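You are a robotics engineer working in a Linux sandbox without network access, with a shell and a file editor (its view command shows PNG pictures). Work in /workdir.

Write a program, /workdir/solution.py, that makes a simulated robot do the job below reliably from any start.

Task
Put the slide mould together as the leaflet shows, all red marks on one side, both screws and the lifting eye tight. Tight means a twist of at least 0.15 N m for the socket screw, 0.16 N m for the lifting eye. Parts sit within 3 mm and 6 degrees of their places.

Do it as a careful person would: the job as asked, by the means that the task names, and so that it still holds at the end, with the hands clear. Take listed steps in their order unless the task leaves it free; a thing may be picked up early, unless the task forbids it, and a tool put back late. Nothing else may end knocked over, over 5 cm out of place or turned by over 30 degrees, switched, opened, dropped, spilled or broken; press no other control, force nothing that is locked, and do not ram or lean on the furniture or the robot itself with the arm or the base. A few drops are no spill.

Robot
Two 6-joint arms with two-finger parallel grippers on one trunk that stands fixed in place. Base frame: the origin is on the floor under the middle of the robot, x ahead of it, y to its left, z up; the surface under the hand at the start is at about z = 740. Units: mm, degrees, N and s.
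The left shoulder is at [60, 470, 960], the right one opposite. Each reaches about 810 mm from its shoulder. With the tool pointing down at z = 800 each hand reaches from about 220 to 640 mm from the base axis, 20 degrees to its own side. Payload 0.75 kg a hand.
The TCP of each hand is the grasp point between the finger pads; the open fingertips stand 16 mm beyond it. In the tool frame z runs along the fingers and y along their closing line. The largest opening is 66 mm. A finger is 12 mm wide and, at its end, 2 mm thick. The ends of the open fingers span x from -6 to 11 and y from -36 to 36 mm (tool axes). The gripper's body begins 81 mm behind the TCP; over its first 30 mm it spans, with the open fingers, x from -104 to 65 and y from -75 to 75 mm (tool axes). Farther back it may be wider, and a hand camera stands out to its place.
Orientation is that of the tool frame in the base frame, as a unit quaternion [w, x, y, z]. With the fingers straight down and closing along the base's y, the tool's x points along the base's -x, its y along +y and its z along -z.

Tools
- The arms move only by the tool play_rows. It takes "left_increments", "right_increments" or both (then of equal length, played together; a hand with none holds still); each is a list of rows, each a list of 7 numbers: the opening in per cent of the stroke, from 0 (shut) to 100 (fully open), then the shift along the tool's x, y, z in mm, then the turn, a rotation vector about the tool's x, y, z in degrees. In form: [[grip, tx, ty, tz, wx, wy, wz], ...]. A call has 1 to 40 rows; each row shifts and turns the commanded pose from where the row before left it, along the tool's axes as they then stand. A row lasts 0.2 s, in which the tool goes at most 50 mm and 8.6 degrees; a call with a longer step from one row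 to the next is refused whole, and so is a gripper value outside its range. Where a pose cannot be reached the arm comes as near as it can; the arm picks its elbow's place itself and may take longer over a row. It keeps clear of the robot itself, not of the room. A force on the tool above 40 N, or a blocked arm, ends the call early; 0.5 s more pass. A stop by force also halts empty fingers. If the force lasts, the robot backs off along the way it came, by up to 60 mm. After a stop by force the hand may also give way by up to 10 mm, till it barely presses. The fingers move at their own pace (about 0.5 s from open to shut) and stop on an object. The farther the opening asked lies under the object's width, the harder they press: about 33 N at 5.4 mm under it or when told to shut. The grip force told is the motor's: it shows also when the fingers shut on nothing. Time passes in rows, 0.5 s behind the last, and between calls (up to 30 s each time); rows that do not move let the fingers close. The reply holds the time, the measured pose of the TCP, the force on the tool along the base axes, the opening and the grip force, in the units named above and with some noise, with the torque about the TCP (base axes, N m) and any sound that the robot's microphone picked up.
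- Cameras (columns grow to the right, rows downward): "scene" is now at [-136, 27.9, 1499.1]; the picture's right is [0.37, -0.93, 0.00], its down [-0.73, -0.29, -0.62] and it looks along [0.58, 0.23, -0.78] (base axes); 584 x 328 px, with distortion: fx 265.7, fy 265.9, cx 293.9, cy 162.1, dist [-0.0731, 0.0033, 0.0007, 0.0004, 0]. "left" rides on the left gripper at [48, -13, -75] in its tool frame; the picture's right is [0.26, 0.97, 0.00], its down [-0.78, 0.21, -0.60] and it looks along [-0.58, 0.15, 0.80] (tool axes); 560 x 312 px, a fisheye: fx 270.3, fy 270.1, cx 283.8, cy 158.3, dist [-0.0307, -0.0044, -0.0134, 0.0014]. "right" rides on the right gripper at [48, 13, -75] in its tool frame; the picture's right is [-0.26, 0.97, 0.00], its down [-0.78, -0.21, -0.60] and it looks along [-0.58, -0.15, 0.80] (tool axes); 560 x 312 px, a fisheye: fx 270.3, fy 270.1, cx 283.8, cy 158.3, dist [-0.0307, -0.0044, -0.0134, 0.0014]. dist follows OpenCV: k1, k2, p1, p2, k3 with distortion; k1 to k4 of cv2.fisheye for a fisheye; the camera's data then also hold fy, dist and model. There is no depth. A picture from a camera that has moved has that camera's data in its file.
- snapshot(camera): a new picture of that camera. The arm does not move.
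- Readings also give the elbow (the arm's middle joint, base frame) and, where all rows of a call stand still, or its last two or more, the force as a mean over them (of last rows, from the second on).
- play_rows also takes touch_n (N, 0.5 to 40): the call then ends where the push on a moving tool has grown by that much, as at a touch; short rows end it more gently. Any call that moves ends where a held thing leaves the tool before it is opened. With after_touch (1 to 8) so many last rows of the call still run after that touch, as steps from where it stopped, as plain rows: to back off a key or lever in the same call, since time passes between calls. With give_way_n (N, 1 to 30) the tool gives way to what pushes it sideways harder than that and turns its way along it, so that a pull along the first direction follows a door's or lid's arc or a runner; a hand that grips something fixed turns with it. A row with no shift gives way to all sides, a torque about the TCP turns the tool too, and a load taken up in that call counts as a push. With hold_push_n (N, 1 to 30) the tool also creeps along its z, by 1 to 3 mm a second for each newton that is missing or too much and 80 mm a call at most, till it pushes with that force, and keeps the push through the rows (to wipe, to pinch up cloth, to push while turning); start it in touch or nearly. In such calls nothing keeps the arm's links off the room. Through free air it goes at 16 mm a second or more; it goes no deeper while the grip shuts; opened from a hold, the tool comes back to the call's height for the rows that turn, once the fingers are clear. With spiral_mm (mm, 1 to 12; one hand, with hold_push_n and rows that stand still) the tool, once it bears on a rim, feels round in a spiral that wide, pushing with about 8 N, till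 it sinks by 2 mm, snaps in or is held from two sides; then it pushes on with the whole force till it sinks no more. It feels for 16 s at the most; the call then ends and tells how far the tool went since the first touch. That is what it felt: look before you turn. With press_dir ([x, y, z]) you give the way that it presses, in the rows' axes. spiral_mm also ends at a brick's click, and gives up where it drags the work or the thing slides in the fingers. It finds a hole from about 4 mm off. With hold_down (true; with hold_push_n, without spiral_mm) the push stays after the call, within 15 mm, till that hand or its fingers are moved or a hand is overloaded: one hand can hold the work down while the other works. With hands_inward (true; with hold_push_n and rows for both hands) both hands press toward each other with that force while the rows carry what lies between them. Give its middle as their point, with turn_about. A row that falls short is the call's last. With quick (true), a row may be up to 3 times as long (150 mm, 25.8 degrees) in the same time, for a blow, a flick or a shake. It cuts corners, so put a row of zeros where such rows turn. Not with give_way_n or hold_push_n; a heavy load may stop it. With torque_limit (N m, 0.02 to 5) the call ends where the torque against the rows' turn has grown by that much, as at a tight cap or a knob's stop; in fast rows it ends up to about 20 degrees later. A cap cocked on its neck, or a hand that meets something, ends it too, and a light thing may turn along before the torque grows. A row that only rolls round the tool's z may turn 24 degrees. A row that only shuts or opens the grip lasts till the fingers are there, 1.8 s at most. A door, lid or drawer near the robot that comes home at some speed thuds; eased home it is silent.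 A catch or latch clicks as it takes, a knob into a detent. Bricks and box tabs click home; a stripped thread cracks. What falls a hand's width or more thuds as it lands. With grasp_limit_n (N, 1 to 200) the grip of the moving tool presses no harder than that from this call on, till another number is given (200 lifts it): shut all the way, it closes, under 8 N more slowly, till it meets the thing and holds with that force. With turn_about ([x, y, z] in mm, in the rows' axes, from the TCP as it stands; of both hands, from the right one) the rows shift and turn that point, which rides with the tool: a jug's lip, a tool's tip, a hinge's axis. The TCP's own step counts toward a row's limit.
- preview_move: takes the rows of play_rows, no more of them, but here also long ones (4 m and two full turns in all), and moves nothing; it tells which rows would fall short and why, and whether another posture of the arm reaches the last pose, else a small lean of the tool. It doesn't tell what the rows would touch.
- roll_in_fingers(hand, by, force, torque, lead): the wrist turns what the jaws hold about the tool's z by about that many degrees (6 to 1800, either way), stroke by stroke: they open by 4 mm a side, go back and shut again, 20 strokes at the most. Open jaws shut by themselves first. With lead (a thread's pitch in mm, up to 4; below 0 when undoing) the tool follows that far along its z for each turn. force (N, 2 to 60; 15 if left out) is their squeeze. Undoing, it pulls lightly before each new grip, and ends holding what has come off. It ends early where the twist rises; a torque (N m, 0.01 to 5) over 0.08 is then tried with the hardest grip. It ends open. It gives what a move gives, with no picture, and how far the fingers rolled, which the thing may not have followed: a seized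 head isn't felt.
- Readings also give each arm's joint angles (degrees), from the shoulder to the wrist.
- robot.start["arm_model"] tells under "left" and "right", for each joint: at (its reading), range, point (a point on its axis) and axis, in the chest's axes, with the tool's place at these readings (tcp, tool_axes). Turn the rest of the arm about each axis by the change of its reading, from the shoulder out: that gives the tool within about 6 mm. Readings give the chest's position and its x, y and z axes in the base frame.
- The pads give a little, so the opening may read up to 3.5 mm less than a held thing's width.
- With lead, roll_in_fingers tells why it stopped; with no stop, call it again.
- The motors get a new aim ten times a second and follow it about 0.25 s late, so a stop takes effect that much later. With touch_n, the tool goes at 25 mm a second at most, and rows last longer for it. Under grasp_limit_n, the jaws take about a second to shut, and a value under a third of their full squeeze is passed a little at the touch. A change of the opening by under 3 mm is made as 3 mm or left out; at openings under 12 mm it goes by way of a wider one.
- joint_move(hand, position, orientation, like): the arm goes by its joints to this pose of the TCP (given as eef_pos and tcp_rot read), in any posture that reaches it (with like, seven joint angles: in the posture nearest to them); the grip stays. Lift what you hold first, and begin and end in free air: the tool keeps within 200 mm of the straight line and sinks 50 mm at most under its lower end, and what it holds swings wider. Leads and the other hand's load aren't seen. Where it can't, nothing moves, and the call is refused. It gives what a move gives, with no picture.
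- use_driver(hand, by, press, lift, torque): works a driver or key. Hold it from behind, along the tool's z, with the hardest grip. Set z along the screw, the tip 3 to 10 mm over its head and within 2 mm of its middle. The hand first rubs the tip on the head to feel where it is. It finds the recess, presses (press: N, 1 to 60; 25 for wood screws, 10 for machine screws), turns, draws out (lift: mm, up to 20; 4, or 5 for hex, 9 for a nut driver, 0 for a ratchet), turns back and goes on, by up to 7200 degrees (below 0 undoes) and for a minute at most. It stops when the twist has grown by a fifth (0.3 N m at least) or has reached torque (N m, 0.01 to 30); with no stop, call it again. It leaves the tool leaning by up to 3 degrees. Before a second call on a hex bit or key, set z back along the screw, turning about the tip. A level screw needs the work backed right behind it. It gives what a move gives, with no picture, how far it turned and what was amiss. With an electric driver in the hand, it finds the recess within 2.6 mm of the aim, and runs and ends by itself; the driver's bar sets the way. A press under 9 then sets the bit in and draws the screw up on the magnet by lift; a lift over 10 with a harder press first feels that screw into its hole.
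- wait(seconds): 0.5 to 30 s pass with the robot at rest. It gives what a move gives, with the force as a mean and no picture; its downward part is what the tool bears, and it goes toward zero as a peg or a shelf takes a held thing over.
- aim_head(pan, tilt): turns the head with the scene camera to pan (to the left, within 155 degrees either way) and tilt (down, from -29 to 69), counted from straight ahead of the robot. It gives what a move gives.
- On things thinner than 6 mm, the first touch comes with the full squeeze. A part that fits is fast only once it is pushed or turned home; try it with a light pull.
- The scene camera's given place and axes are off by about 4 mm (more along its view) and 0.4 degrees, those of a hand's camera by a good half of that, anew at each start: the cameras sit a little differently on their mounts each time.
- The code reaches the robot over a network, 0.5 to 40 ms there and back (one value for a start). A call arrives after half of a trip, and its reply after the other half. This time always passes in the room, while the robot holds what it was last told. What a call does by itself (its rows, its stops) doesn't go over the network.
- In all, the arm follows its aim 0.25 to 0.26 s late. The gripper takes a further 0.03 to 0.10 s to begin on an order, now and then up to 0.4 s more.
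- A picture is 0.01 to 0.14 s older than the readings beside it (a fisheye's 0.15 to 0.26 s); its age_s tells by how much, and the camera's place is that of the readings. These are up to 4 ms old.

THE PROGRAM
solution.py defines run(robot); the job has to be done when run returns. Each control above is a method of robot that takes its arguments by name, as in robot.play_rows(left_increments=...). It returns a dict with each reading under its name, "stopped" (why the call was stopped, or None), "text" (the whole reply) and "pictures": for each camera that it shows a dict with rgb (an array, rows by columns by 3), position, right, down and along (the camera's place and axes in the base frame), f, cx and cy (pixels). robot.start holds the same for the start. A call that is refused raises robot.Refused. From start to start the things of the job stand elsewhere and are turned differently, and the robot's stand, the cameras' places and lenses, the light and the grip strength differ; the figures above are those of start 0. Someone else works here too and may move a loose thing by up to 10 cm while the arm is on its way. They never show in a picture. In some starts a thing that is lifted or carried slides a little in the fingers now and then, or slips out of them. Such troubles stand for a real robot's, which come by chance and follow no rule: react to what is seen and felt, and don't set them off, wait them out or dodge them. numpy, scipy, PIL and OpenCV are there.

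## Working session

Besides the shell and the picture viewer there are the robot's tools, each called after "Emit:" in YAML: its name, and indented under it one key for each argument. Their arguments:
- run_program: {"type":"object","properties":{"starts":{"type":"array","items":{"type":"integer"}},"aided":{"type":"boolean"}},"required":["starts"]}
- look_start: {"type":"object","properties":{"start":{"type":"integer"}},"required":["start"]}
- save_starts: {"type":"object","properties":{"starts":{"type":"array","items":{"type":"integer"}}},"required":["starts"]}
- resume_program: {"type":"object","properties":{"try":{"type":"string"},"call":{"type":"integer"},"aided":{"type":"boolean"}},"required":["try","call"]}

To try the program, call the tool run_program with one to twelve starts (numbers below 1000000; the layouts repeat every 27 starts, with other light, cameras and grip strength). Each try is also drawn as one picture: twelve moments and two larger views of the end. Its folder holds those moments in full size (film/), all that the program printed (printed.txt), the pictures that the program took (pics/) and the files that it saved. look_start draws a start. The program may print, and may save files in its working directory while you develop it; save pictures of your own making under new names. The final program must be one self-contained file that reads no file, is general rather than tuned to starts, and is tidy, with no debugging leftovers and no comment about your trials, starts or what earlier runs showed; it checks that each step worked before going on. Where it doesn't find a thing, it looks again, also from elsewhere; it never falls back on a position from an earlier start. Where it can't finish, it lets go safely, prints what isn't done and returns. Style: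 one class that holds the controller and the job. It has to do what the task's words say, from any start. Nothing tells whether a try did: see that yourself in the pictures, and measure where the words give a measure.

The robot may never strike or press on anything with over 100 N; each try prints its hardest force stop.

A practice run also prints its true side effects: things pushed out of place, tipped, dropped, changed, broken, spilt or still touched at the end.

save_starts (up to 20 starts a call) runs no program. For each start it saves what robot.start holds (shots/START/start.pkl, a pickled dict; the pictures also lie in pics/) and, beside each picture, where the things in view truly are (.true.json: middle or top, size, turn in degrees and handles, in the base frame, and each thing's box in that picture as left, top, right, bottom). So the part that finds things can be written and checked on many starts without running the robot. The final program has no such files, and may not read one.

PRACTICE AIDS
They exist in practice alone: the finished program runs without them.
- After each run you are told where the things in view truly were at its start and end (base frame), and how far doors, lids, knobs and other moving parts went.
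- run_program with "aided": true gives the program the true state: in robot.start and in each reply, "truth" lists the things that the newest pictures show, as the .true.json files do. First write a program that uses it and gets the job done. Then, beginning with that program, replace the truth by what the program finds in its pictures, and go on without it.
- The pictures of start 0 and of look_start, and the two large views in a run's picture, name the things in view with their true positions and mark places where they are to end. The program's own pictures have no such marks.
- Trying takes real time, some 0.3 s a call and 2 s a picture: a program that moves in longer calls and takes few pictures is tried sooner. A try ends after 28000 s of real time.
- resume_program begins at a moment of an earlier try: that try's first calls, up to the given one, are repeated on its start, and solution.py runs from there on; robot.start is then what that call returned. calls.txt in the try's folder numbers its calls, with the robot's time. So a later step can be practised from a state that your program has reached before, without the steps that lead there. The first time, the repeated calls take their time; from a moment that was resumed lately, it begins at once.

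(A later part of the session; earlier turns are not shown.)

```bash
                    for colour, weight, points in plate.kind.marks[0]]
        marks = list(thing.kind.marks[rest])
        for rider in riders if thing is self.rack else []:
            for colour, weight, points in rider.kind.marks[0]:
                points = carry(rider.place, points)
                share = {'pin': 0.05, 'washer': 0.1, 'screw': 0.2}.get(rider.name, 0.25)
                marks.append((colour, weight * share, points[points[:, 2] > 22][:10]))
        return [mark for mark in marks if len(mark[2])]

    def guesses(self, view, thing, area, count=3, yaws=None):
        """Where, within an area of the table, a picture may show a thing; the likeliest first."""
        kind, found = thing.kind, []
        for index, rest in enumerate(kind.rests):
            turns = [0] if kind.round and abs(rest[2, 2]) > 0.9 else range(0, 360, 5 if kind.large else 15)
            for colour, pose in spot(view, self.marks(thing, index), area, turns if yaws is None else yaws,
                                     3 if kind.large else 2, self.standing(thing), count):
                if kind.large or not self.offside[cells_of(pose[:3, 3])]:
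                    found.append(self.measure(view, thing, pose @ rest, 8 if kind.large else 5))
                    found[-1].colour = colour
        found.sort(key=lambda guess: -guess.score - guess.colour)
        self.note_guesses(view, thing, found)  #D
        return found

    def track(self, view, thing, widely=True):
        """Where a picture shows a thing: at its known place or, widely, as far off as someone may have moved it."""
        found = self.measure(view, thing, thing.pose, 5)
        self.note_fit('track', view, thing, found)  #D
        if found.score < thing.kind.sure + 0.12 and widely:
            for guess in self.guesses(view, thing, square(thing.pose[:3, 3], NUDGE)):
                if guess.score > found.score + 0.05 and guess.colour > 0.15:
                    found = guess
        if found.score < thing.kind.sure:
            if widely:
                self.settle(thing, None)
            raise RuntimeError(f'the {thing.name} is not where it was')
        self.settle(thing, found.pose)
        return found.pose

    def sight(self, view, part, widely=True):
        """Where a picture shows a part; one that stands on another thing is found by way of that."""
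        if part.on is None:
            return self.track(view, part, widely)
        carrier = self.track(view, part.on, widely)
        spread = (2, 2, 0, 0, 0, 0 if part.kind.round else 6)
        found = self.measure(view, part, carrier @ part.place, 3, spread)
        self.note_fit('sight', view, part, found)  #D
        if found.score < 0.35:
            if widely:
                part.pose = part.on = part.seat = None
            raise RuntimeError(f'the {part.name} is not where it was')
        part.place = inverse(carrier) @ found.pose
        return found.pose

    def weigh_up(self, view, arm, first=False):
        """Finds how the part lies in the fingers."""
        part, grasp = arm.part, arm.grasp
        view.screens, pose, view.pose = view.screens[:1], view.pose, arm.mount
        pivot = frame(grasp.middle)
        spread = (2, 1, 2, 4, 5, 2) if part.kind.large else (2, 1, 2, 1, 3, 0) if part.kind.round else (2, 1, 2, 4, 4, 3)
        best = None
        for pitch, roll, doubt in ((0, 0, 4), (0, 0, 9), (7, 0, 6), (-7, 0, 6), (0, 5, 6), (0, -5, 6), (15, 0, 6), (-15, 0, 6)):
            start = pivot @ frame(axes=turn((roll, pitch, 0))) @ inverse(pivot) @ arm.hold
            found = fit(view, [new_body(part.shape, start)], pivot, spread, doubt)
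            if best is None or found.score > best.score + 0.04:
                best = Record(score=found.score, pose=found.pose @ inverse(pivot) @ start, seen=found.seen)
            if best.score > 0.7:
                break
        self.note_hold(view, arm, best)  #D
        if best.score > 0.42 and sum(best.seen) >= 8:
            arm.hold = best.pose
        view.pose = pose
        view.screens.append(new_body(part.shape, inverse(arm.mount) @ arm.hold))

    # ------------------------------------------------------------ getting to know the place

    def survey(self):
        """Finds the large things, and what else is in the way, in a picture from the head."""
        for arm in self.arms:
            self.park(arm)
        view = self.scene = new_view(self.call('snapshot', camera='scene')['pictures']['scene'])
        large = [thing for thing in self.things[:5] if thing.on is None]
        if self.calibrated:
            steady = [body for thing in large if thing.pose is not None for body in [thing] + self.riders(thing)]
            found = fit(view, steady, view.pose, (6, 6, 8, 0.5, 0.5, 0.5), 12)
            view.pose = view.pose @ inverse(found.pose) @ view.pose
            self.log('scene camera', found.scores)  #D
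        for thing in large:
            if thing.pose is not None and self.measure(view, thing, thing.pose, 3).score > 0.55:
                continue
            best = self.guesses(view, thing, TABLE_AREA)[0]
            if best.score > 0.45:
                self.settle(thing, best.pose)
        self.offside, self.clutter = table_map(view, self.standing())
        self.wall = back_wall(self.offside)

    def first_sight(self, view, thing):
        """Finds a large thing in a picture from a hand whose place is as yet some degrees and centimetres off."""
        best = None
        for _, pose in spot(view, self.marks(thing, 0), square(thing.pose[:3, 3], 45),
                            yaw_of(thing.pose) + np.arange(-9, 10, 3), 3, [], 2):
            ray = view.pose[:3, 3] - pose[:3, 3]
            for height in (0, -14, 14):
                found = self.measure(view, thing, shifted(pose, ray / ray[2] * height), 10)
                again = self.measure(view, thing, found.pose, 10) if found.score < 0.75 else found
                best = max([found, again] + [best] * bool(best), key=lambda guess: guess.score)
                if best.score > 0.75:
                    return best
        return best

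    def calibrate_arms(self):
        """Looks at the large things from several sides with each hand, to learn where the arms truly point."""
        sightings = []
        for arm in self.arms:
            self.look(arm)
            own = []
            for name, tilt, roll in SURVEY[arm.name] + [(name, tilt - 10, roll + 35) for name, tilt, roll in SURVEY[arm.name]]:
                thing = self.thing(name)
                if thing.pose is None or len(own) == 6:
                    continue
                tilts = tilt + np.array([0, 10, -10, 20, -20, 30, 40])
                try:
                    view = self.look_at([arm], lambda arm: viewpoints(arm, thing.pose[:3, 3], 260, tilts, [roll], 885), [thing])
                except RuntimeError:
                    continue
                found = self.first_sight(view, thing)
                self.note_fit('first', view, thing, found)  #D
                if found.score > 0.62:
                    own.append(new_sighting(arm, self.joints(arm), view, thing, found))
            if len(own) < 3:
                raise RuntimeError(f'the {arm.name} hand sees too little to find its bearings')
            sightings += own
        guesses = {thing.name: thing.pose for thing in self.standing()}
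        while True:
            places, misfits = calibrate(self.arms, sightings, guesses)
            self.log('misfits', misfits)  #D
            if misfits.max() < 2.5 or len(sightings) <= 8:
                break
            sightings.pop(misfits.argmax())
        for name, pose in places.items():
            self.settle(self.thing(name), pose)
        self.calibrated = True
        self.note_calibration()  #D

    def confirm(self, part, pose):
        """Looks closely at a place where a part may lie; tells whether it does."""
        point = middle_of(part, pose)
        distance = 250 if part.kind.large else 190
        try:
            view = self.look_at(self.arms, lambda arm: viewpoints(arm, point, distance, (0, -20, 20, 40), (0, 80, -80)),
                                [new_body(part.shape, pose)])
        except RuntimeError:
            return False
        for guess in self.guesses(view, part, square(point, 35), 4):
            if guess.score > part.kind.sure + 0.05 and guess.colour > part.kind.plain:
                self.settle(part, guess.pose)
                return True
        return False

    def locate(self, part, thorough=True):
        """Finds a part whose place isn't known: from the head, and else by going over the table with the hands."""
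        tried = []

        def follow(view, area, most):
            for guess in self.guesses(view, part, area, 6)[:most]:
                point = middle_of(part, guess.pose)
                if guess.colour > 0.7 * part.kind.plain and all(np.linalg.norm(point - other) > 25 for other in tried):
                    tried.append(point)
                    if self.confirm(part, guess.pose):
                        return True
            return False

        if follow(self.scene, TABLE_AREA, 5):
            return
        for point in SWEEP if thorough else []:
            probe = new_body(SHAPES['insert'], frame(point))
            try:
                view = self.look_at(self.arms, lambda arm: viewpoints(arm, point, 330, (0, -15, 15, 30), (0, 60, -60)), [probe])
            except RuntimeError:
                continue
            if follow(view, square(point, 170), 2):
                return
        if thorough:
            raise RuntimeError(f'the {part.name} is nowhere to be seen')

    # ------------------------------------------------------------ taking and putting

    def plan(self, part, seat):
        """The next hop of a part on its way to its seat."""
        kind, room = part.kind, self.room(part)
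        goal = self.base.pose @ seat.place
        stations = [new_station(spins_of(part.pose) if kind.round else [part.pose], part.seat)]
        stations += table_stations(kind, self.arms, room, kind.rests[:1])
        if part.name == 'eye':
            stations += [new_station([pose], EYE_STAND) for pose in spins_of(self.base.pose @ EYE_STAND.place)]
        stations.append(new_station(spins_of(goal) if seat.spins else [goal], seat))
        route = best_route(kind, self.arms, room, stations, part.barred)
        if route is None and part.barred:
            part.barred.clear()
            return self.plan(part, seat)
        if route is None:
            raise RuntimeError(f'there is no way to take the {part.name} to its place')
        self.note_route(part, route)  #D
        return route

    def take(self, part, route):
        """Picks a part up. Gives False if it has been moved, so that the plan no longer holds."""
        arm, grasp = route.arm, route.grasp
        spin, planned = inverse(part.pose) @ route.start, route.start @ grasp.pose
        top = carry(route.start, part.kind.points)[:, 2].max()
        clear = max(25, top - carry(planned, TIPS)[:, 2].min() + 9)
        arm.opening = grasp.opening
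        backs = [(90, 0, -95), (60, 0, -130), (0, 0, -100)] if part.kind.large else [(0, 0, -HOVER), (30, 0, -HOVER - 20)]
        offers = [moved(planned, (*back, 0, 0, 0)) for back in backs] + [raised(planned, HOVER + 25), raised(planned, 150)]
        before = part.pose
        pose = self.sight(self.look_at([arm], lambda arm: offers, [part]), part)
        if part.kind.round and abs(before[2, 2]) > 0.9:
            spin = frame(axes=pose[:3, :3].T @ route.start[:3, :3])
        tool = pose @ spin @ grasp.pose
        if np.linalg.norm(tool[:3, 3] - planned[:3, 3]) > 12 or np.linalg.norm(step_between(planned, tool)[3:]) > 12:
            return False
        if np.linalg.norm((self.tool(arm) - tool)[:2, 3]) > 12:
            self.line(arm, raised(tool, max(clear, 0.8 * (self.tool(arm) - tool)[2, 3])))
        self.line(arm, raised(tool, clear), 10)
        pose = self.sight(self.look(arm), part, widely=False) @ spin
        tool = pose @ grasp.pose
        self.line(arm, raised(tool, -3.5 if grasp.floor == 0 and part.on is None else 0), 6, free=grasp.floor != 0)
        error = self.tool(arm)[:3, 3] - tool[:3, 3]
        self.log('  at grasp', error)  #D
        part.barred.add((arm.name, route.number))
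        if error[2] > 3.5:
            raise RuntimeError(f'the fingers did not get down to the {part.name}')
        width = self.grip(arm, 0)
        self.log('  shut', width, 'of', grasp.width)  #D
        if not -5 < width - grasp.width < 2.5:
            self.grip(arm, grasp.opening)
            raise RuntimeError(f'the fingers did not close on the {part.name} as they should')
        offset = carry(inverse(self.tool(arm)) @ pose @ grasp.pose, grasp.middle) - grasp.middle
        arm.hold = frame(offset * (1, 0, 1)) @ inverse(grasp.pose) @ grasp.droop
        arm.part, arm.grasp = part, grasp
        arm.load = Record(place=carry(arm.hold, part.kind.middle), mass=part.kind.mass)
        height = max(45, part.seat.entry + 25 if part.seat else 0)
        part.pose = part.on = part.seat = None
        part.barred.clear()
        self.rise(arm, height)
        self.check_grip(arm)
        self.weigh_up(self.look(arm), arm)
        return True

    def check_grip(self, arm):
        if self.reading(arm, 'opening') < 0.4 * arm.grasp.width:
            name, arm.part, arm.load = arm.part.name, None, None
            raise RuntimeError(f'the {name} slipped out of the fingers')

    def let_go(self, arm, pose, seat=None):
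        """Opens the fingers on a part that has come to rest at a pose, and rises clear of it."""
        part, grasp = arm.part, arm.grasp
        top = carry(pose, part.kind.points)[:, 2].max() - carry(self.tool(arm), TIPS)[:, 2].min()
        arm.part = arm.load = None
        self.grip(arm, grasp.width + 4 if seat and seat.tight else grasp.opening)
        if seat:
            part.on, part.place, part.seat = self.base, inverse(self.base.pose) @ pose, seat
        self.settle(part, pose)
        self.rise(arm, max(45, top + 15))

    def set_down(self, arm, pose):
        """Puts the held part on the table."""
        tool = raised(pose @ inverse(arm.hold), arm.grasp.short)
        self.travel(arm, raised(tool, 30))
        self.check_grip(arm)
        self.line(arm, raised(tool, 12), 8)
        arm.load = None
        self.line(arm, raised(tool, 0.5 if arm.grasp.short else -1.5), 4, free=False)
        shift = (self.tool(arm) @ arm.hold - pose)[:3, 3]
        self.log('  set down', shift)  #D
        self.let_go(arm, shifted(pose, shift * (1, 1, 0)))

    def line_up(self, arm, seat, place):
        """Brings the held part just over its seat, by sight. Gives the pose that it is to come to."""
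        part = arm.part
        above = raised(self.base.pose @ place @ inverse(arm.hold), seat.entry + 18)
        ahead, aside = unit(above[:3, 0] * (1, 1, 0)), unit(above[:3, 1] * (1, 1, 0))
        steps = [100 * ahead, 110 * aside, -110 * aside, 70 * ahead + 70 * aside, 70 * ahead - 70 * aside]
        offers = [shifted(above, step + 12 * Z) for step in steps]
        if not part.name.endswith('plate'):
            offers = [above, raised(above, 15), raised(above, 35), shifted(above, 40 * ahead + 30 * Z)]
        before = self.base.pose
        view = self.look_at([arm], lambda arm: offers, [self.base] + self.riders(self.base))
        self.check_grip(arm)
        self.weigh_up(view, arm)
        goal = self.track(view, self.base) @ place
        if np.linalg.norm((self.base.pose - before)[:2, 3]) > 15:
            raise RuntimeError('the base has been moved')
        if np.linalg.norm((self.tool(arm) @ arm.hold - goal)[:2, 3]) > 12:
            self.line(arm, raised(goal @ inverse(arm.hold), seat.entry + 30), 12)
            self.line(arm, raised(goal @ inverse(arm.hold), seat.entry + 14), 8)
            self.weigh_up(self.look(arm), arm)
        return goal

    def lower(self, arm, seat, goal):
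        """Lowers the held part into its seat, feeling for the way where it catches. Tells whether it got there."""
        tool, last = goal @ inverse(arm.hold), max(seat.short, arm.grasp.short)
        self.line(arm, raised(tool, max(seat.entry, last) + 3), 4)
        self.log('  over seat', step_between(goal, self.tool(arm) @ arm.hold))  #D
        depths = [depth for depth in np.arange(seat.entry - 7, last + 2, -10)] + [last]
        for depth in depths:
            final = depth == last
            if final:
                load, arm.load = arm.load, None if not last else arm.load
            self.line(arm, raised(tool, depth - (2.5 if final and not last else 0)), 3, free=False)
            gap = (self.tool(arm) - tool)[:3, 3]
            self.log('  lowered to', depth, gap, self.reading(arm, 'ft_force'))  #D
            if gap[2] > depth + (2 if final else 3.5) and seat.entry > 2:
                self.seek(arm, 8)
                gap = (self.tool(arm) - tool)[:3, 3]
                self.log('  sought', gap)  #D
                if gap[2] > depth + (2.5 if final else 3.5):
                    arm.load = load if final else arm.load
                    return False
            if gap[2] < last + 1:
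                break
            tool = shifted(tool, gap * (1, 1, 0))
        return True

    def put_in(self, arm, seat, pose):
        """Puts the held part into a seat on the base."""
        part, place = arm.part, inverse(self.base.pose) @ pose
        for _ in range(3):
            goal = self.line_up(arm, seat, place)
            if self.lower(arm, seat, goal):
                break
            self.rise(arm, seat.entry + 18 - (self.tool(arm) @ arm.hold - goal)[2, 3])
        else:
            raise RuntimeError(f'the {part.name} does not go in')
        if seat.thread:
            self.screw_in(arm, seat, goal)
        self.let_go(arm, self.base.pose @ place @ frame(-Z * seat.thread), seat)

    # ------------------------------------------------------------ screwing

    def screw_in(self, arm, seat, goal):
        """Turns the held part, which stands on its thread, stroke by stroke till it is tight."""
        part, grasp = arm.part, arm.grasp
        eye = part.name == 'eye'
        axis = shifted(goal, (self.tool(arm) @ arm.hold - goal)[:3, 3] * (0.5, 0.5, 0))
        strokes = strokes_at(arm, self.room(), axis[:3, 3], eye)
        if strokes is None:
            raise RuntimeError(f'there is no room to turn the {part.name}')
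        turned = 0.0
        if eye:
            start = self.tool(arm)
            path = first_stroke(arm, self.room(), raised(start, -2), axis[:3, 3], grasp)
            if len(path):
                self.glide(arm, path, free=False)
            turned = -turn_of(self.tool(arm) @ inverse(start))[2]
        arm.part = None
        full = 360 * seat.thread / PITCH
        while turned < 2 * full + 720:
            poses = [raised(pose, max(0, strokes.fall - turned / 360 * PITCH)) for pose in strokes.poses]
            if eye:
                askew = [abs((heading(pose[:3, 1]) - heading(self.tool(arm)[:3, 1]) + 90) % 180 - 90) for pose in poses[:-4]]
                poses = poses[next((i for i, angle in enumerate(askew) if angle < 5.5), int(np.argmin(askew))):]
            self.grip(arm, strokes.opening)
            self.glide(arm, way_back(arm, self.tool(arm), poses), free=False)
            width = self.grip(arm, 0)
            if not -4 < width - grasp.width < 3:
                raise RuntimeError(f'the fingers lost the {part.name} while turning it')
            start = self.joints(arm)
            stop = self.glide(arm, joint_path(arm, poses[1:]), free=False, torque_limit=TWIST)
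            angle = sweep_of(arm, start, self.joints(arm))
            turned += angle
            self.note_stroke(arm, part, turned, angle, width, stop, poses)  #D
            if stop and turned > 0.6 * full and angle < 35:
                arm.part = part
                return
        arm.part = part
        raise RuntimeError(f'the {part.name} does not get tight')

    # ------------------------------------------------------------ checking, and the whole job

    def height_in_seat(self, arm, part):
        """How far over its place a picture shows a part that has been let go; None if it doesn't show it there."""
        tool = self.tool(arm)
        backs = [(0, 0, 0), (0, 0, -30), (40, 0, -40), (90, 0, -60)]
        offers = [moved(tool, (*back, 0, 0, 0)) for back in backs]
        view = self.look_at([arm], lambda arm: offers, [part])
        part.on = None
        base = self.track(view, self.base, widely=False)
        part.on = self.base
        self.settle(self.base, base)
        goal = base @ part.place
        spread = (0.7, 0.7, 4, 0, 0, 0) if part.kind.round else (1, 1, 4, 1.5, 1.5, 1) if part.kind.large else (1, 1, 4, 1, 1, 15)
        fits = [self.measure(view, part, raised(goal, height), 2.5, spread) for height in (0, 4, 9)]
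        best = max(fits, key=lambda found: found.score - 0.01 * abs((found.pose - goal)[2, 3]))
        self.note_fit('seated', view, part, best)  #D
        self.log('  height', step_between(goal, best.pose))  #D
        return (best.pose - goal)[2, 3] if best.score > 0.3 else None

    def press(self, arm, part):
        """Pushes a part home with the tips of the shut fingers."""
        point = carry(part.pose, part.kind.crown)
        tools = np.array([pose @ new_grasp((0, 0, 0), 0, lean, 0, 0, depth=0).pose
                          for lean in (0, -15, 15, -30, 30) for pose in spins_of(frame(point))])
        turns = [np.linalg.norm(step_between(self.tool(arm), tool)[3:]) for tool in tools]
        costs = tool_costs(arm, self.room(part), raised_all(tools, 2), finger_points(0), 30) + np.array(turns) / 60 + 8 * (1 + tools[:, 2, 2])
        if not np.isfinite(costs.min()):
            return
        tool = tools[costs.argmin()]
        arm.opening = 0
        self.travel(arm, raised(tool, 25))
        self.line(arm, raised(tool, 10), 5)
        self.line(arm, raised(tool, -12), 3, free=False)
        self.log('  pressed', (self.tool(arm) - tool)[:3, 3], self.reading(arm, 'ft_force'))  #D
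        self.line(arm, raised(tool, 10), 4, free=False)
        arm.opening = 40
        self.line(arm, raised(tool, 45), 10)

    def hop(self, part, seat):
        """Takes a part one hop toward its seat; once it is seen to be home there, it is done."""
        for thing in (self.base, part.on, part):
            if thing and thing.pose is None:
                self.survey()
            if thing and thing.pose is None:
                self.locate(thing)
        route = self.plan(part, seat)
        if not self.take(part, route):
            return
        if route.seat is None:
            self.set_down(route.arm, route.end)
            return
        self.put_in(route.arm, route.seat, route.end)
        if route.seat is seat:
            if part.name.endswith('plug'):
                self.press(route.arm, part)
            height = self.height_in_seat(route.arm, part)
            if height is not None and height > 2.5 and not seat.thread:
                self.press(route.arm, part)
                height = self.height_in_seat(route.arm, part)
            part.done = True
            self.note_done(part, height)  #D

    def recover(self):
        """Puts down what a hand still holds, and lifts the hands clear."""
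        for arm in self.arms:
            if arm.part:
                kind, room = arm.part.kind, self.room()
                stations = table_stations(kind, [arm], room, kind.rests)
                costs = [grasp_costs(arm, room, station.poses, arm.grasp, None, True) + station.cost for station in stations]
                best = min(range(len(costs)), key=lambda index: costs[index].min())
                self.set_down(arm, stations[best].poses[costs[best].argmin()])
            elif not arm.parked:
                self.grip(arm, max(arm.opening, min(STROKE, self.reading(arm, 'opening') + 6)))
                self.rise(arm, 50)

    def assemble(self, name, seat):
        """Brings a part of that name into its seat, by as many hops and tries as it takes."""
        def remoteness(part):
            return min(np.linalg.norm((part.pose - arm.root)[:2, 3]) for arm in self.arms) if part.pose is not None else 999

        part = min((thing for thing in self.things if thing.name == name and not thing.done), key=remoteness)
        for _ in range(TRIES):
            try:
                self.hop(part, seat)
            except RuntimeError as trouble:
                self.log('TROUBLE', trouble)  #D
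                self.recover()
            if part.done:
                return
        raise RuntimeError(f'the {name} could not be put in its place')

    def get_ready(self):
        self.wall, self.clutter = np.zeros((len(MAP_X), len(MAP_Y))), np.zeros((len(MAP_X), len(MAP_Y)), bool)
        self.offside = self.clutter
        for arm in self.arms:
            self.sync(arm)
        self.call('aim_head', pan=5, tilt=55)
        self.survey()
        self.calibrate_arms()
        self.survey()
        for name in ('insert', 'bush', 'eye'):
            self.locate(self.thing(name), thorough=False)
        self.note_world()  #D

    def run(self):
        steps = list(STEPS)
        try:
            self.get_ready()
            while steps:
                self.assemble(*steps[0])
                steps.pop(0)
        except (RuntimeError, self.robot.Refused) as trouble:
            print(f'Stopped: {trouble}. Not done: {", ".join(name for name, _ in steps)}.')
        for arm in self.arms:
            self.park(arm)
        if not steps:
            print('The mould is put together.')


def run(robot):
    MouldJob(robot).run()
E
python3 - <<'E'
import re
p='/workdir/src/d_arm.py';s=open(p).read()
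s=s.replace("""                  part=None, hold=None, load=None, parked=False)""","""                  part=None, grasp=None, hold=None, load=None, parked=False, view=None, opening_read=STROKE)""")
s=s.replace('''def calibrate(arms, sightings, guesses):''','''def learn_lag(arm, joints, run, lag):
    """Updates the weights of the joints that have just gone some way (run), from the lag that they show."""
    terms = lag_terms(arm, joints, np.sign(run))
    errors = lag - (terms * arm.lag).sum(1)
    arm.lag_doubt[:, 0, 0] += 0.08 ** 2
    for joint in np.flatnonzero(np.abs(run) > 0.8):
        doubt = arm.lag_doubt[joint]
        gain = doubt @ terms[joint] / (terms[joint] @ doubt @ terms[joint] + 0.2 ** 2)
        arm.lag[joint] += gain * np.clip(errors[joint], -1.5, 1.5)
        doubt -= np.outer(gain, terms[joint] @ doubt)


def joint_path(arm, poses):
    joints, spare = solve(arm, np.array([within_reach(arm, pose, 3) for pose in poses]))
    if (spare < 0).any():
        raise RuntimeError(f'the {arm.name} arm cannot reach there')
    return joints


def straight(arm, start, end, step):
    """Poses along a straight line, about step (mm) apart."""
    gap = step_between(start, end)
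    count = int(max(np.linalg.norm(gap[:3]) / step, np.linalg.norm(gap[3:]) / 8)) + 1
    return [between(start, end, (index + 1) / count) for index in range(count)]


def aimed(arm, tool, opening):
    """The hand's latest picture as if taken from a pose of the tool, with the fingers and their load in the way."""
    view = Record(**vars(arm.view))
    view.pose = tool @ arm.mount
    view.screens = [new_body(finger_shape(opening), inverse(arm.mount))]
    if arm.part:
        view.screens.append(new_body(arm.part.shape, inverse(arm.mount) @ arm.hold))
    return view


def viewpoints(arm, point, distance, tilts, rolls, lowest=0):
    """Poses of the tool from which the hand's camera looks at a point."""
    spot_ = carry(arm.mount, distance * unit(Z - 0.2 * Y))
    tools = []
    for roll in rolls:
        for tilt in tilts:
            axes = turn(Z * heading(point - arm.root[:3, 3])) @ turn(-Y * tilt) @ DOWN @ turn(Z * roll)
            tool = frame(point - axes @ spot_, axes)
            tools.append(raised(tool, max(0, lowest - tool[2, 3])))
    return tools


def new_sighting(arm, joints, view, thing, found):
    """A thing's pose as a hand's camera saw it, with the weights that its misfit gets in the thing's own frame."""
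    lever = np.cross(np.eye(3), found.pose[:3, :3] @ thing.kind.middle)
    gain = np.block([[found.pose[:3, :3], np.radians(lever.T @ found.pose[:3, :3])], [np.zeros((3, 3)), found.pose[:3, :3]]])
    doubt = np.linalg.inv(gain.T @ found.firmness @ gain + 1e-3 * np.eye(6)) + np.diag([0.4] * 3 + [0.1] * 3) ** 2
    return Record(arm=arm, joints=joints, name=thing.name, pose=inverse(view.pose) @ found.pose,
                  weight=np.linalg.cholesky(np.linalg.inv(doubt)).T)


def calibrate(arms, sightings, guesses):''')
open(p,'w').write(s)
p='/workdir/src/e_plan.py';s=open(p).read()
s=s.replace("middle=(points.min(0) + points.max(0)) / 2, large=np.ptp(points[:, 0]) > 100)","middle=(points.min(0) + points.max(0)) / 2, large=np.ptp(points[:, 0]) > 100,\n                             crown=Z * points[:, 2].max(), sure=0.5, plain=0.3)")
s=s.replace("    kinds['rack'].marks = ","    kinds['cavity plate'].crown = np.array([0, 44, 26])\n    kinds['core'].crown[0] = 19\n    kinds['core'].plain = 0.15\n    kinds['eye'].sure = 0.4\n    kinds['rack'].marks = ")
s=s.replace("""def disc(diameter):""","""SWEEP = [np.array([x, y, TABLE]) for y in (-250, -50, 150, 350, 520) for x in (310, 530)]


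def disc(diameter):""").replace("TRUNK_FRONT, TRUNK_TOP = 152.0, 862.0\n\n\nSWEEP","TRUNK_FRONT, TRUNK_TOP = 152.0, 862.0\nSWEEP")
s+='''

# ---------------------------------------------------------------- ways through the air


def bulk(arm):
    """Points, in the tool frame, on the hand and on what it holds."""
    held = [carry(arm.hold, arm.part.kind.points[::1 + len(arm.part.kind.points) // 200])] if arm.part else []
    return np.vstack([finger_points(arm.opening_read if arm.part else arm.opening)[::2], BODY_POINTS] + held)


def raised_all(poses, height):
    return frame(height * Z) @ poses


def way_to(arm, room, start, end):
    """Joint angles for a way from one pose of the tool to another: up, across and down again."""
    points = bulk(arm)
    far = np.linalg.norm((start - end)[:2, 3]) > 130
    heavy = bool(arm.load and arm.load.mass > 0.5)
    best = None
    for level in (80, 110, 140, 180, 230) if far else (0, 40, 80, 110, 140, 180):
        ends = [within_reach(arm, raised(pose, max(0, TABLE + level - carry(pose, points)[:, 2].min())), 8)
                if carry(pose, points)[:, 2].min() < TABLE + level - 3 else pose for pose in (start, end)]
        joints, spare = solve(arm, np.array(ends))
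        if spare.min() < 0:
            continue
        change = joints[1] - joints[0]
        count = int(np.abs(change * (1, 1, 1, 0.7, 0.7, 0.6)).max() / (2.2 if heavy else 3.6)) + 2
        share = (0.5 - 0.5 * np.cos(np.linspace(0, np.pi, count + 1)))[1:, None]
        for lead in (0, 1, -1):
            across = joints[0] + change * (share + lead * share * (1 - share) * (1, -1, -1, 0, -1, 0))
            gaps = headroom(room.wide, np.array(ends + [pose_at(arm, angles) for angles in across]), points)
            gap = min(gaps[2:].min() - min(14, gaps[:2].min() - 4), 0)
            if best is None or gap > best[0]:
                best = gap, ends, across
        if best[0] == 0:
            break
    if best is None:
        raise RuntimeError(f'the {arm.name} arm cannot reach there')
    _, ends, across = best
    up = [joint_path(arm, straight(arm, start, ends[0], 18))] if ends[0] is not start else []
    down = [joint_path(arm, straight(arm, ends[1], end, 18))] if ends[1] is not end else []
    return np.vstack(up + [across] + down)


def longest_run(costs, most):
    """First and last index of the cheapest stretch of finite costs, at most so long; longer is much better."""
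    best = (np.inf, 0, 0)
    for first in range(len(costs)):
        for last in range(first + 3, min(len(costs), first + most + 1)):
            stretch = costs[first:last + 1]
            best = min(best, (stretch.max() / 2 + stretch.mean() + 90 / (last - first), first, last))
    return best


def strokes_at(arm, room, foot, eye):
    """Poses of the tool, ten degrees apart and clockwise, for a stroke on a screw or the eye that starts at foot.

    They are at the height for its last turns; fall is how much higher they are for its first.
    On a screw the closing line stays level. The eye's round bar lets the tool roll about a leaning axis."""
    radial = heading(foot - arm.root[:3, 3])
    opening, best = (48 if eye else 19), None
    for lean in range(0, 37, 6) if eye else range(-36, 37, 6):
        if eye:
            leaning = turn(Z * radial) @ turn(-Y * lean) @ DOWN
            turns = [leaning @ turn(Z * roll) for roll in range(-180, 181, 10)]
            poses = np.array([frame(foot + 37 * Z - axes @ (2.5, 0, 6), axes) for axes in turns])
        else:
            hold = new_grasp((0, 0, 0), 0, lean, 13, 43.3).pose
            poses = np.array([flat(*foot, radial - angle) @ hold for angle in range(-180, 181, 10)])
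        cost, first, last = longest_run(tool_costs(arm, room, poses, finger_points(opening), 20), 19 if eye else 15)
        if eye and last - first < 19:
            continue
        if np.isfinite(cost) and (best is None or cost + (lean / 9) ** 2 < best.cost):
            best = Record(cost=cost + (lean / 9) ** 2, poses=poses[first:last + 1], opening=opening, fall=10 if eye else 2.5,
                          lean=lean)
    return best


def first_stroke(arm, room, start, foot, grasp):
    """Joint angles that turn a firmly held part clockwise about its own upright axis, as far as there is room."""
    poses = np.array([flat(*foot, -angle) @ frame(-foot) @ start for angle in range(0, 181, 10)])
    joints, spare = solve(arm, poses)
    good = (spare > 4) & (headroom(room.near, poses, BODY_POINTS) > 2) & (np.abs(joints[:, 5] - joints[0, 5]) < 200)
    return joints[:np.argmin(np.r_[good, False])]


def way_back(arm, start, poses):
    """Joint angles that take the open fingers back along a stroke, to its first pose."""
    joints = joint_path(arm, poses)
    here = joint_path(arm, [start])[0]
    nearest = np.abs(joints[:, 5] - here[5]).argmin()
    count = int(np.abs(joints[nearest] - here).max() / 8) + 1
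    middle = carry(poses[nearest], (PAD, 0, 12))
    lead_in = [pose_at(arm, here + (joints[nearest] - here) * (index + 1) / count) for index in range(count)]
    lead_in = [shifted(pose, middle - carry(pose, (PAD, 0, 12))) for pose in lead_in[:-1]]
    return np.vstack(([joint_path(arm, lead_in)] if lead_in else []) + [joints[nearest::-1]])


def sweep_of(arm, start, end):
    """By how many degrees the tool has turned clockwise, seen from above, between two sets of joint angles."""
    headings = [heading(pose_at(arm, start + (end - start) * share)[:3, 1]) for share in np.linspace(0, 1, 6)]
    return -sum((b - a + 180) % 360 - 180 for a, b in zip(headings, headings[1:]))
'''
open(p,'w').write(s)
E
cat > dev/g_debug.py <<'E'
import pickle,os,time,traceback
np.set_printoptions(precision=2,suppress=True,linewidth=200)
NAMES={'mould base':'base','tread insert':'insert','last core':'core','parts rack':'rack','guide pin':'pin','socket screw':'screw','sprue bush':'bush','lifting eye':'eye'}
DBG=Record(out=None,calls=[],truth={},T={},n=0,lags=[],views=[],summary=[],trouble=0)
def wrap(a): return (a+180)%360-180
def _log(s,*a):
    if DBG.out is None: DBG.out=open('out.txt','w');os.makedirs('dbg',exist_ok=True)
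    print('%d'%len(DBG.calls),*[('%.2f'%x if isinstance(x,(float,np.floating)) else np.array(x) if isinstance(x,list) and x and isinstance(x[0],float) else x) for x in a],file=DBG.out,flush=True)
    if a[0]=='TROUBLE':
        DBG.summary.append('%d:%s'%(len(DBG.calls),str(a[1])[:60]));DBG.trouble+=1
        if DBG.trouble>MAXTROUBLE: raise KeyboardInterrupt
def _record(s,tool,o,r):
    DBG.calls.append((tool,o,{k:v for k,v in r.items() if k not in('pictures','text')}))
    if r.get('truth'):
        DBG.T={}
        for t in r['truth']: DBG.T.setdefault(NAMES.get(t['name'],t['name']),[]).append(t)
        DBG.truth.update(DBG.T)
    ex=[l for l in r['text'].split('\n') if not l.startswith(('left_','right_','time_s','chest','head pan','taken')) and 'allow a turn' not in l]
    if ex: s.log('  !',' | '.join(ex).replace('; the commanded pose is now the measured one',''))
def _truth(name,p):
    L=DBG.T.get(name,[])
    if not L: return 'T?'
    t=min(L,key=lambda t:np.linalg.norm(np.array(t['centre'])-p));return t
def _cmp(thing,pose):
    c=middle_of(thing,pose) if thing.name!='eye' else carry(pose,(0,0,26));t=_truth(thing.name,c)
    if t=='T?': return t
    return 'dT %s yaw %d tilt %d foot %d(%d)'%((c-t['centre'])[:2].round(1),0 if thing.kind.round else wrap(yaw_of(pose)-t['yaw']),t['tilt'],t['foot_top_z'][0]-740,pose[2,3]-740)
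def _draw(v,bodies,name,others=(),tinted=False):
    s=2;im=cv2.resize((255*(np.asarray(v.data['rgb'])/255.)**.8).astype(np.uint8),None,fx=s,fy=s,interpolation=cv2.INTER_CUBIC)
    for b in bodies:
        e=visible(v,b,list(bodies)+list(others))
        if not len(e): continue
        _,px,n=trace(v,b.pose,e);o,st=match(v.tint_slopes if tinted else v.slopes,px,n,e[:,6],.8)
        for p,oo,ss in zip(px,o,st): cv2.circle(im,tuple(np.round(((p+.5)*s-.5)*16).astype(int)),14,(0,255,0) if abs(oo)<1 and ss>.15 else (255,0,255),-1,cv2.LINE_AA,4)
    im=im[::-1,::-1] if v.fisheye else im
    cv2.imwrite('dbg/%04d_%s.jpg'%(len(DBG.calls),name.replace(' ','')),im[...,::-1],[cv2.IMWRITE_JPEG_QUALITY,88])
def _note_fit(s,what,v,thing,f):
    s.log(' ',what,thing.name,f.score,f.seen if len(f.seen)<3 else sum(f.seen),step_between(thing.pose,f.pose) if thing.pose is not None else '',_cmp(thing,f.pose))
    _draw(v,[new_body(thing.shape,f.pose)]+[new_body(r.shape,f.pose@r.place) for r in s.riders(thing)],what+'_'+thing.name,s.near(f.pose[:3,3],thing),thing.name=='eye' and f.pose[2,3]<770)
def _note_guesses(s,v,thing,G):
    s.log('  guesses',thing.name,'hand' if v.fisheye else 'scene',' '.join('(%d,%d %d e%d c%d)'%(*middle_of(thing,g.pose)[:2],yaw_of(g.pose),g.score*100,g.colour*100) for g in G[:5]),_cmp(thing,G[0].pose) if G else '')
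    if G: _draw(v,[new_body(thing.shape,g.pose) for g in G[:1]],'guess_'+thing.name,(),thing.name=='eye')
def _note_hold(s,v,arm,b):
    P=s.tool(arm)@b.pose;pv=frame(arm.grasp.middle);s.log('  hold',arm.part.name,b.score,b.seen,step_between(pv,b.pose@inverse(arm.hold)@pv),'tilt %.1f'%angle_between(P[:3,2],Z),_cmp(arm.part,P))
    _draw(v,[new_body(arm.part.shape,b.pose)],'hold_'+arm.part.name)
def _note_view(s,arm,v):
    DBG.views.append(dict(call=len(DBG.calls),arm=arm.name,data={k:x for k,x in v.data.items() if k!='rgb'},tool=s.tool(arm),mount=arm.mount.copy(),opening=arm.opening_read,part=arm.part and arm.part.name,hold=arm.hold,joints=s.joints(arm),
        things=[(t.name,t.pose,t.on and t.on.name,t.place) for t in s.things],T=DBG.T))
def _note_lag(s,arm,q,run,free):
    if free: DBG.lags.append((arm.name,q,run,s.joints(arm)-arm.aim,s.joints(arm)-q,arm.load and (arm.load.place,arm.load.mass)))
def _note_route(s,part,r):
    G=r.start@r.grasp.pose;H=r.end@r.grasp.pose
    s.log('ROUTE t=%d'%s.now['time_s'],part.name,r.arm.name,'grasp',r.number,'cost %.1f'%r.cost,'lean %d->%d'%(angle_between(G[:3,2],-Z),angle_between(H[:3,2],-Z)),r.start[:3,3].round(),'->',r.end[:3,3].round(),'seat' if r.seat else 'table')
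def _note_calibration(s):
    for a in s.arms: s.log('zeros',a.name,a.zeros,step_between(a.told.root,a.root))
def _note_world(s):
    for t in s.things[:8]:
        DBG.T=DBG.truth;s.log('world',t.name,None if t.pose is None else (t.pose[:2,3].round(),_cmp(t,t.pose)))
def _note_done(s,part,h):
    s.log('DONE',part.name,h,_cmp(part,part.pose));c=middle_of(part);t=_truth(part.name,c)
    if t!='T?' and (np.linalg.norm((c-t['centre'])[:2])>3.5 or t['tilt']>3 or abs(t['foot_top_z'][0]-part.pose[2,3])>2.5): DBG.summary.append('%d:BAD %s %s'%(len(DBG.calls),part.name,_cmp(part,part.pose)))
    if part.name==STOPAFTER and all(t.done for t in s.things if t.name==part.name): raise KeyboardInterrupt
def _note_stroke(s,arm,part,turned,angle,width,stop,poses):
    s.log('  stroke %d +%d of %d'%(turned,angle,10*len(poses)-10),'w',width,'stop' if stop else '','err',(s.tool(arm)-poses[-1])[:3,3] if not stop else '','tq',s.reading(arm,'torque'),'F',s.reading(arm,'ft_force'),'w',s.reading(arm,'opening'))
    if STROKELOOK: s.call('snapshot',camera=arm.name);t=_truth(part.name,s.tool(arm)[:3,3]);s.log('     ',t if t=='T?' else (t['centre'],t['yaw'],t['tilt'],t['foot_top_z']))
for _k,_v in list(globals().items()):
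    if _k in('_log','_record') or _k.startswith('_note_'): setattr(MouldJob,_k[1:],_v)
MAXTROUBLE,STOPAFTER,STROKELOOK=5,None,True
def run(robot):
    s=MouldJob(robot);t=time.process_time()
    try: s.run()
    except KeyboardInterrupt: pass
    except Exception: s.log(traceback.format_exc());print('CRASH',traceback.format_exc()[-300:])
    finally:
        print('t=%d cpu=%d done=%d'%(s.now['time_s'],time.process_time()-t,sum(t.done for t in s.things)),'; '.join(DBG.summary)[:700])
        pickle.dump(dict(calls=DBG.calls,views=DBG.views,lags=DBG.lags),open('log.pkl','wb'))
E
cat > dev/build.py <<'E'
import sys,glob,ast,re
src='\n\n'.join(open(f).read().strip('\n')+'\n' for f in sorted(glob.glob('/workdir/src/[a-f]_*.py')))
if sys.argv[1:2]==['final']:
    src=''.join(l for l in src.splitlines(True) if not l.rstrip().endswith('#D'))
else:
    src+='\n'+open('/workdir/dev/g_debug.py').read()+'\n'+'\n'.join(sys.argv[1:])+'\n'
ast.parse(src);open('/workdir/solution.py','w').write(src);print(src.count('\n'),'lines')
E
python3 dev/build.py "STOPAFTER='date plug'"; python3 -c "
import time;t=time.time();exec(open('solution.py').read());print(time.time()-t)"; python3 -m pyflakes solution.py 2>&1 | head
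```

```text
1948 lines
1.302198886871338
python3.13: No module named pyflakes
```

Emit:
run_program:
  starts: [0,13,2,5]
  aided: true

```text
start 0: the program ran to its end; ended at 16 s after 8 calls; force stops 0; side effects: none; picture: runs/027_start0/film.png
truly, at the start (base frame, mm): mould base middle [425.0, 85.0, 756.0], turned 98.0 degrees; tread insert middle [279.0, -179.0, 744.0], turned -97.0 degrees; size plug middle [462.0, -298.0, 767.0], turned -89.0 degrees; date plug middle [463.0, -348.0, 767.0], turned -89.0 degrees; guide pin middle [560.0, -196.0, 775.0], turned -89.0 degrees; guide pin middle [561.0, -246.0, 775.0], turned -89.0 degrees; guide pin middle [562.0, -296.0, 775.0], turned -89.0 degrees; guide pin middle [563.0, -346.0, 775.0], turned -89.0 degrees; cavity plate middle [292.0, 364.0, 753.0], turned -100.0 degrees; last core middle [383.0, -151.0, 753.0], turned -86.0 degrees; top plate middle [479.0, 362.0, 755.0], turned -88.0 degrees; sprue bush middle [507.0, -89.0, 753.0], turned 46.0 degrees; washer middle [458.0, -198.0, 771.0], turned -89.0 degrees; washer middle [459.0, -248.0, 771.0], turned -89.0 degrees; socket screw middle [510.0, -197.0, 770.0], turned -89.0 degrees; socket screw middle [511.0, -247.0, 770.0], turned -89.0 degrees
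truly, at the end (base frame, mm): mould base middle [425.0, 85.0, 756.0], turned 98.0 degrees; tread insert middle [279.0, -179.0, 744.0], turned -97.0 degrees; guide pin middle [560.0, -196.0, 775.0], turned -89.0 degrees; guide pin middle [561.0, -246.0, 775.0], turned -89.0 degrees; guide pin middle [562.0, -296.0, 775.0], turned -89.0 degrees; guide pin middle [563.0, -346.0, 775.0], turned -89.0 degrees; cavity plate middle [292.0, 364.0, 753.0], turned -100.0 degrees; last core middle [383.0, -151.0, 753.0], turned -86.0 degrees; top plate middle [479.0, 362.0, 755.0], turned -88.0 degrees; sprue bush middle [507.0, -89.0, 753.0], turned 46.0 degrees; lifting eye middle [646.0, -331.0, 748.0], turned 144.0 degrees; short divider middle [390.0, 620.0, 792.0], turned 0.0 degrees; short divider middle [390.0, 585.0, 792.0], turned 0.0 degrees; short divider middle [390.0, 550.0, 792.0], turned 0.0 degrees; purple left-foot toddler slide middle [310.0, 700.0, 764.0], turned 94.0 degrees; wide slotted block middle [390.0, 585.0, 751.0], turned 0.0 degrees
CRASH ed(eye, eye + 4 * (points - eye), planes, 0.7)
             ~~~~~~~^^^^^^^^^^^^^^^^^^^^^^^^^^^^^^^^^^^^^^^^^^^^
  File "solution.py", line 118, in blocked
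    start = planes[:, :3] @ eye + planes[:, 3] - margin
            ~~~~~~^^^^^^^
TypeError: 'types.SimpleNamespace' object is not subscriptable

t=15 cpu=2 done=0

start 13: the program ran to its end; ended at 16 s after 8 calls; force stops 0; side effects: none; picture: runs/027_start13/film.png
truly, at the start (base frame, mm): mould base middle [396.0, 37.0, 756.0], turned -88.0 degrees; tread insert middle [270.0, -185.0, 744.0], turned -74.0 degrees; size plug middle [470.0, -230.0, 767.0], turned -90.0 degrees; date plug middle [470.0, -280.0, 767.0], turned -90.0 degrees; guide pin middle [570.0, -130.0, 775.0], turned -90.0 degrees; guide pin middle [570.0, -180.0, 775.0], turned -90.0 degrees; guide pin middle [570.0, -230.0, 775.0], turned -90.0 degrees; guide pin middle [570.0, -280.0, 775.0], turned -90.0 degrees; cavity plate middle [295.0, 438.0, 753.0], turned -83.0 degrees; last core middle [383.0, -214.0, 753.0], turned 88.0 degrees; top plate middle [494.0, 374.0, 755.0], turned 103.0 degrees; sprue bush middle [638.0, -189.0, 753.0], turned -177.0 degrees; washer middle [468.0, -130.0, 771.0], turned -90.0 degrees; washer middle [468.0, -180.0, 771.0], turned -90.0 degrees; socket screw middle [520.0, -130.0, 770.0], turned -90.0 degrees; socket screw middle [520.0, -180.0, 770.0], turned -90.0 degrees
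truly, at the end (base frame, mm): mould base middle [396.0, 37.0, 756.0], turned -88.0 degrees; tread insert middle [270.0, -185.0, 744.0], turned -74.0 degrees; size plug middle [470.0, -230.0, 767.0], turned -90.0 degrees; guide pin middle [570.0, -130.0, 775.0], turned -90.0 degrees; guide pin middle [570.0, -180.0, 775.0], turned -90.0 degrees; guide pin middle [570.0, -230.0, 775.0], turned -90.0 degrees; guide pin middle [570.0, -280.0, 775.0], turned -90.0 degrees; cavity plate middle [295.0, 438.0, 753.0], turned -83.0 degrees; last core middle [383.0, -214.0, 753.0], turned 88.0 degrees; top plate middle [494.0, 374.0, 755.0], turned 103.0 degrees; sprue bush middle [638.0, -189.0, 753.0], turned -177.0 degrees; washer middle [468.0, -130.0, 771.0], turned -90.0 degrees; lifting eye middle [641.0, -108.0, 748.0], turned 64.0 degrees; short divider middle [390.0, 600.0, 792.0], turned 0.0 degrees; short divider middle [390.0, 635.0, 792.0], turned 0.0 degrees; short divider middle [390.0, 670.0, 792.0], turned 0.0 degrees
CRASH ed(eye, eye + 4 * (points - eye), planes, 0.7)
             ~~~~~~~^^^^^^^^^^^^^^^^^^^^^^^^^^^^^^^^^^^^^^^^^^^^
  File "solution.py", line 118, in blocked
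    start = planes[:, :3] @ eye + planes[:, 3] - margin
            ~~~~~~^^^^^^^
TypeError: 'types.SimpleNamespace' object is not subscriptable

t=16 cpu=2 done=0

start 2: the program ran to its end; ended at 18 s after 8 calls; force stops 0; side effects: none; picture: runs/027_start2/film.png
truly, at the start (base frame, mm): mould base middle [402.0, 156.0, 756.0], turned -91.0 degrees; tread insert middle [268.0, -20.0, 744.0], turned -95.0 degrees; size plug middle [476.0, -123.0, 767.0], turned -83.0 degrees; date plug middle [482.0, -173.0, 767.0], turned -83.0 degrees; guide pin middle [564.0, -12.0, 775.0], turned -83.0 degrees; guide pin middle [570.0, -62.0, 775.0], turned -83.0 degrees; guide pin middle [576.0, -111.0, 775.0], turned -83.0 degrees; guide pin middle [581.0, -161.0, 775.0], turned -83.0 degrees; cavity plate middle [294.0, 503.0, 753.0], turned -97.0 degrees; last core middle [383.0, -82.0, 753.0], turned -86.0 degrees; top plate middle [479.0, 450.0, 755.0], turned 72.0 degrees; sprue bush middle [692.0, -132.0, 753.0], turned -102.0 degrees; washer middle [462.0, -24.0, 771.0], turned -83.0 degrees; washer middle [468.0, -74.0, 771.0], turned -83.0 degrees; socket screw middle [514.0, -18.0, 770.0], turned -83.0 degrees; socket screw middle [520.0, -67.0, 770.0], turned -83.0 degrees
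truly, at the end (base frame, mm): mould base middle [402.0, 156.0, 756.0], turned -91.0 degrees; tread insert middle [268.0, -20.0, 744.0], turned -95.0 degrees; size plug middle [476.0, -123.0, 767.0], turned -83.0 degrees; date plug middle [482.0, -173.0, 767.0], turned -83.0 degrees; guide pin middle [564.0, -12.0, 775.0], turned -83.0 degrees; guide pin middle [570.0, -62.0, 775.0], turned -83.0 degrees; guide pin middle [576.0, -111.0, 775.0], turned -83.0 degrees; guide pin middle [581.0, -161.0, 775.0], turned -83.0 degrees; cavity plate middle [294.0, 503.0, 753.0], turned -97.0 degrees; last core middle [383.0, -82.0, 753.0], turned -86.0 degrees; top plate middle [479.0, 450.0, 755.0], turned 72.0 degrees; sprue bush middle [692.0, -132.0, 753.0], turned -102.0 degrees; washer middle [462.0, -24.0, 771.0], turned -83.0 degrees; washer middle [468.0, -74.0, 771.0], turned -83.0 degrees; socket screw middle [514.0, -18.0, 770.0], turned -83.0 degrees; socket screw middle [520.0, -67.0, 770.0], turned -83.0 degrees
CRASH ed(eye, eye + 4 * (points - eye), planes, 0.7)
             ~~~~~~~^^^^^^^^^^^^^^^^^^^^^^^^^^^^^^^^^^^^^^^^^^^^
  File "solution.py", line 118, in blocked
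    start = planes[:, :3] @ eye + planes[:, 3] - margin
            ~~~~~~^^^^^^^
TypeError: 'types.SimpleNamespace' object is not subscriptable

t=17 cpu=2 done=0

start 5: the program ran to its end; ended at 18 s after 8 calls; force stops 0; side effects: none; picture: runs/027_start5/film.png
truly, at the start (base frame, mm): mould base middle [470.0, 224.0, 756.0], turned -136.0 degrees; tread insert middle [268.0, 2.0, 744.0], turned -73.0 degrees; size plug middle [482.0, -151.0, 767.0], turned -100.0 degrees; date plug middle [473.0, -200.0, 767.0], turned -100.0 degrees; guide pin middle [598.0, -70.0, 775.0], turned -100.0 degrees; guide pin middle [589.0, -119.0, 775.0], turned -100.0 degrees; guide pin middle [580.0, -168.0, 775.0], turned -100.0 degrees; guide pin middle [572.0, -218.0, 775.0], turned -100.0 degrees; cavity plate middle [283.0, 496.0, 753.0], turned -89.0 degrees; last core middle [368.0, -83.0, 753.0], turned -94.0 degrees; top plate middle [476.0, 494.0, 755.0], turned 110.0 degrees; sprue bush middle [427.0, 57.0, 753.0], turned -146.0 degrees; washer middle [489.0, -101.0, 771.0], turned -100.0 degrees; socket screw middle [548.0, -61.0, 770.0], turned -100.0 degrees; socket screw middle [540.0, -111.0, 770.0], turned -100.0 degrees; lifting eye middle [500.0, 44.0, 748.0], turned 156.0 degrees
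truly, at the end (base frame, mm): mould base middle [470.0, 224.0, 756.0], turned -136.0 degrees; tread insert middle [268.0, 2.0, 744.0], turned -73.0 degrees; size plug middle [482.0, -151.0, 767.0], turned -100.0 degrees; date plug middle [473.0, -200.0, 767.0], turned -100.0 degrees; guide pin middle [598.0, -70.0, 775.0], turned -100.0 degrees; guide pin middle [589.0, -119.0, 775.0], turned -100.0 degrees; guide pin middle [580.0, -168.0, 775.0], turned -100.0 degrees; guide pin middle [572.0, -218.0, 775.0], turned -100.0 degrees; cavity plate middle [283.0, 496.0, 753.0], turned -89.0 degrees; last core middle [368.0, -83.0, 753.0], turned -94.0 degrees; top plate middle [476.0, 494.0, 755.0], turned 110.0 degrees; sprue bush middle [427.0, 57.0, 753.0], turned -146.0 degrees; washer middle [497.0, -52.0, 771.0], turned -100.0 degrees; socket screw middle [548.0, -61.0, 770.0], turned -100.0 degrees; socket screw middle [540.0, -111.0, 770.0], turned -100.0 degrees; lifting eye middle [500.0, 44.0, 748.0], turned 156.0 degrees
CRASH ed(eye, eye + 4 * (points - eye), planes, 0.7)
             ~~~~~~~^^^^^^^^^^^^^^^^^^^^^^^^^^^^^^^^^^^^^^^^^^^^
  File "solution.py", line 118, in blocked
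    start = planes[:, :3] @ eye + planes[:, 3] - margin
            ~~~~~~^^^^^^^
TypeError: 'types.SimpleNamespace' object is not subscriptable

t=17 cpu=2 done=0
```

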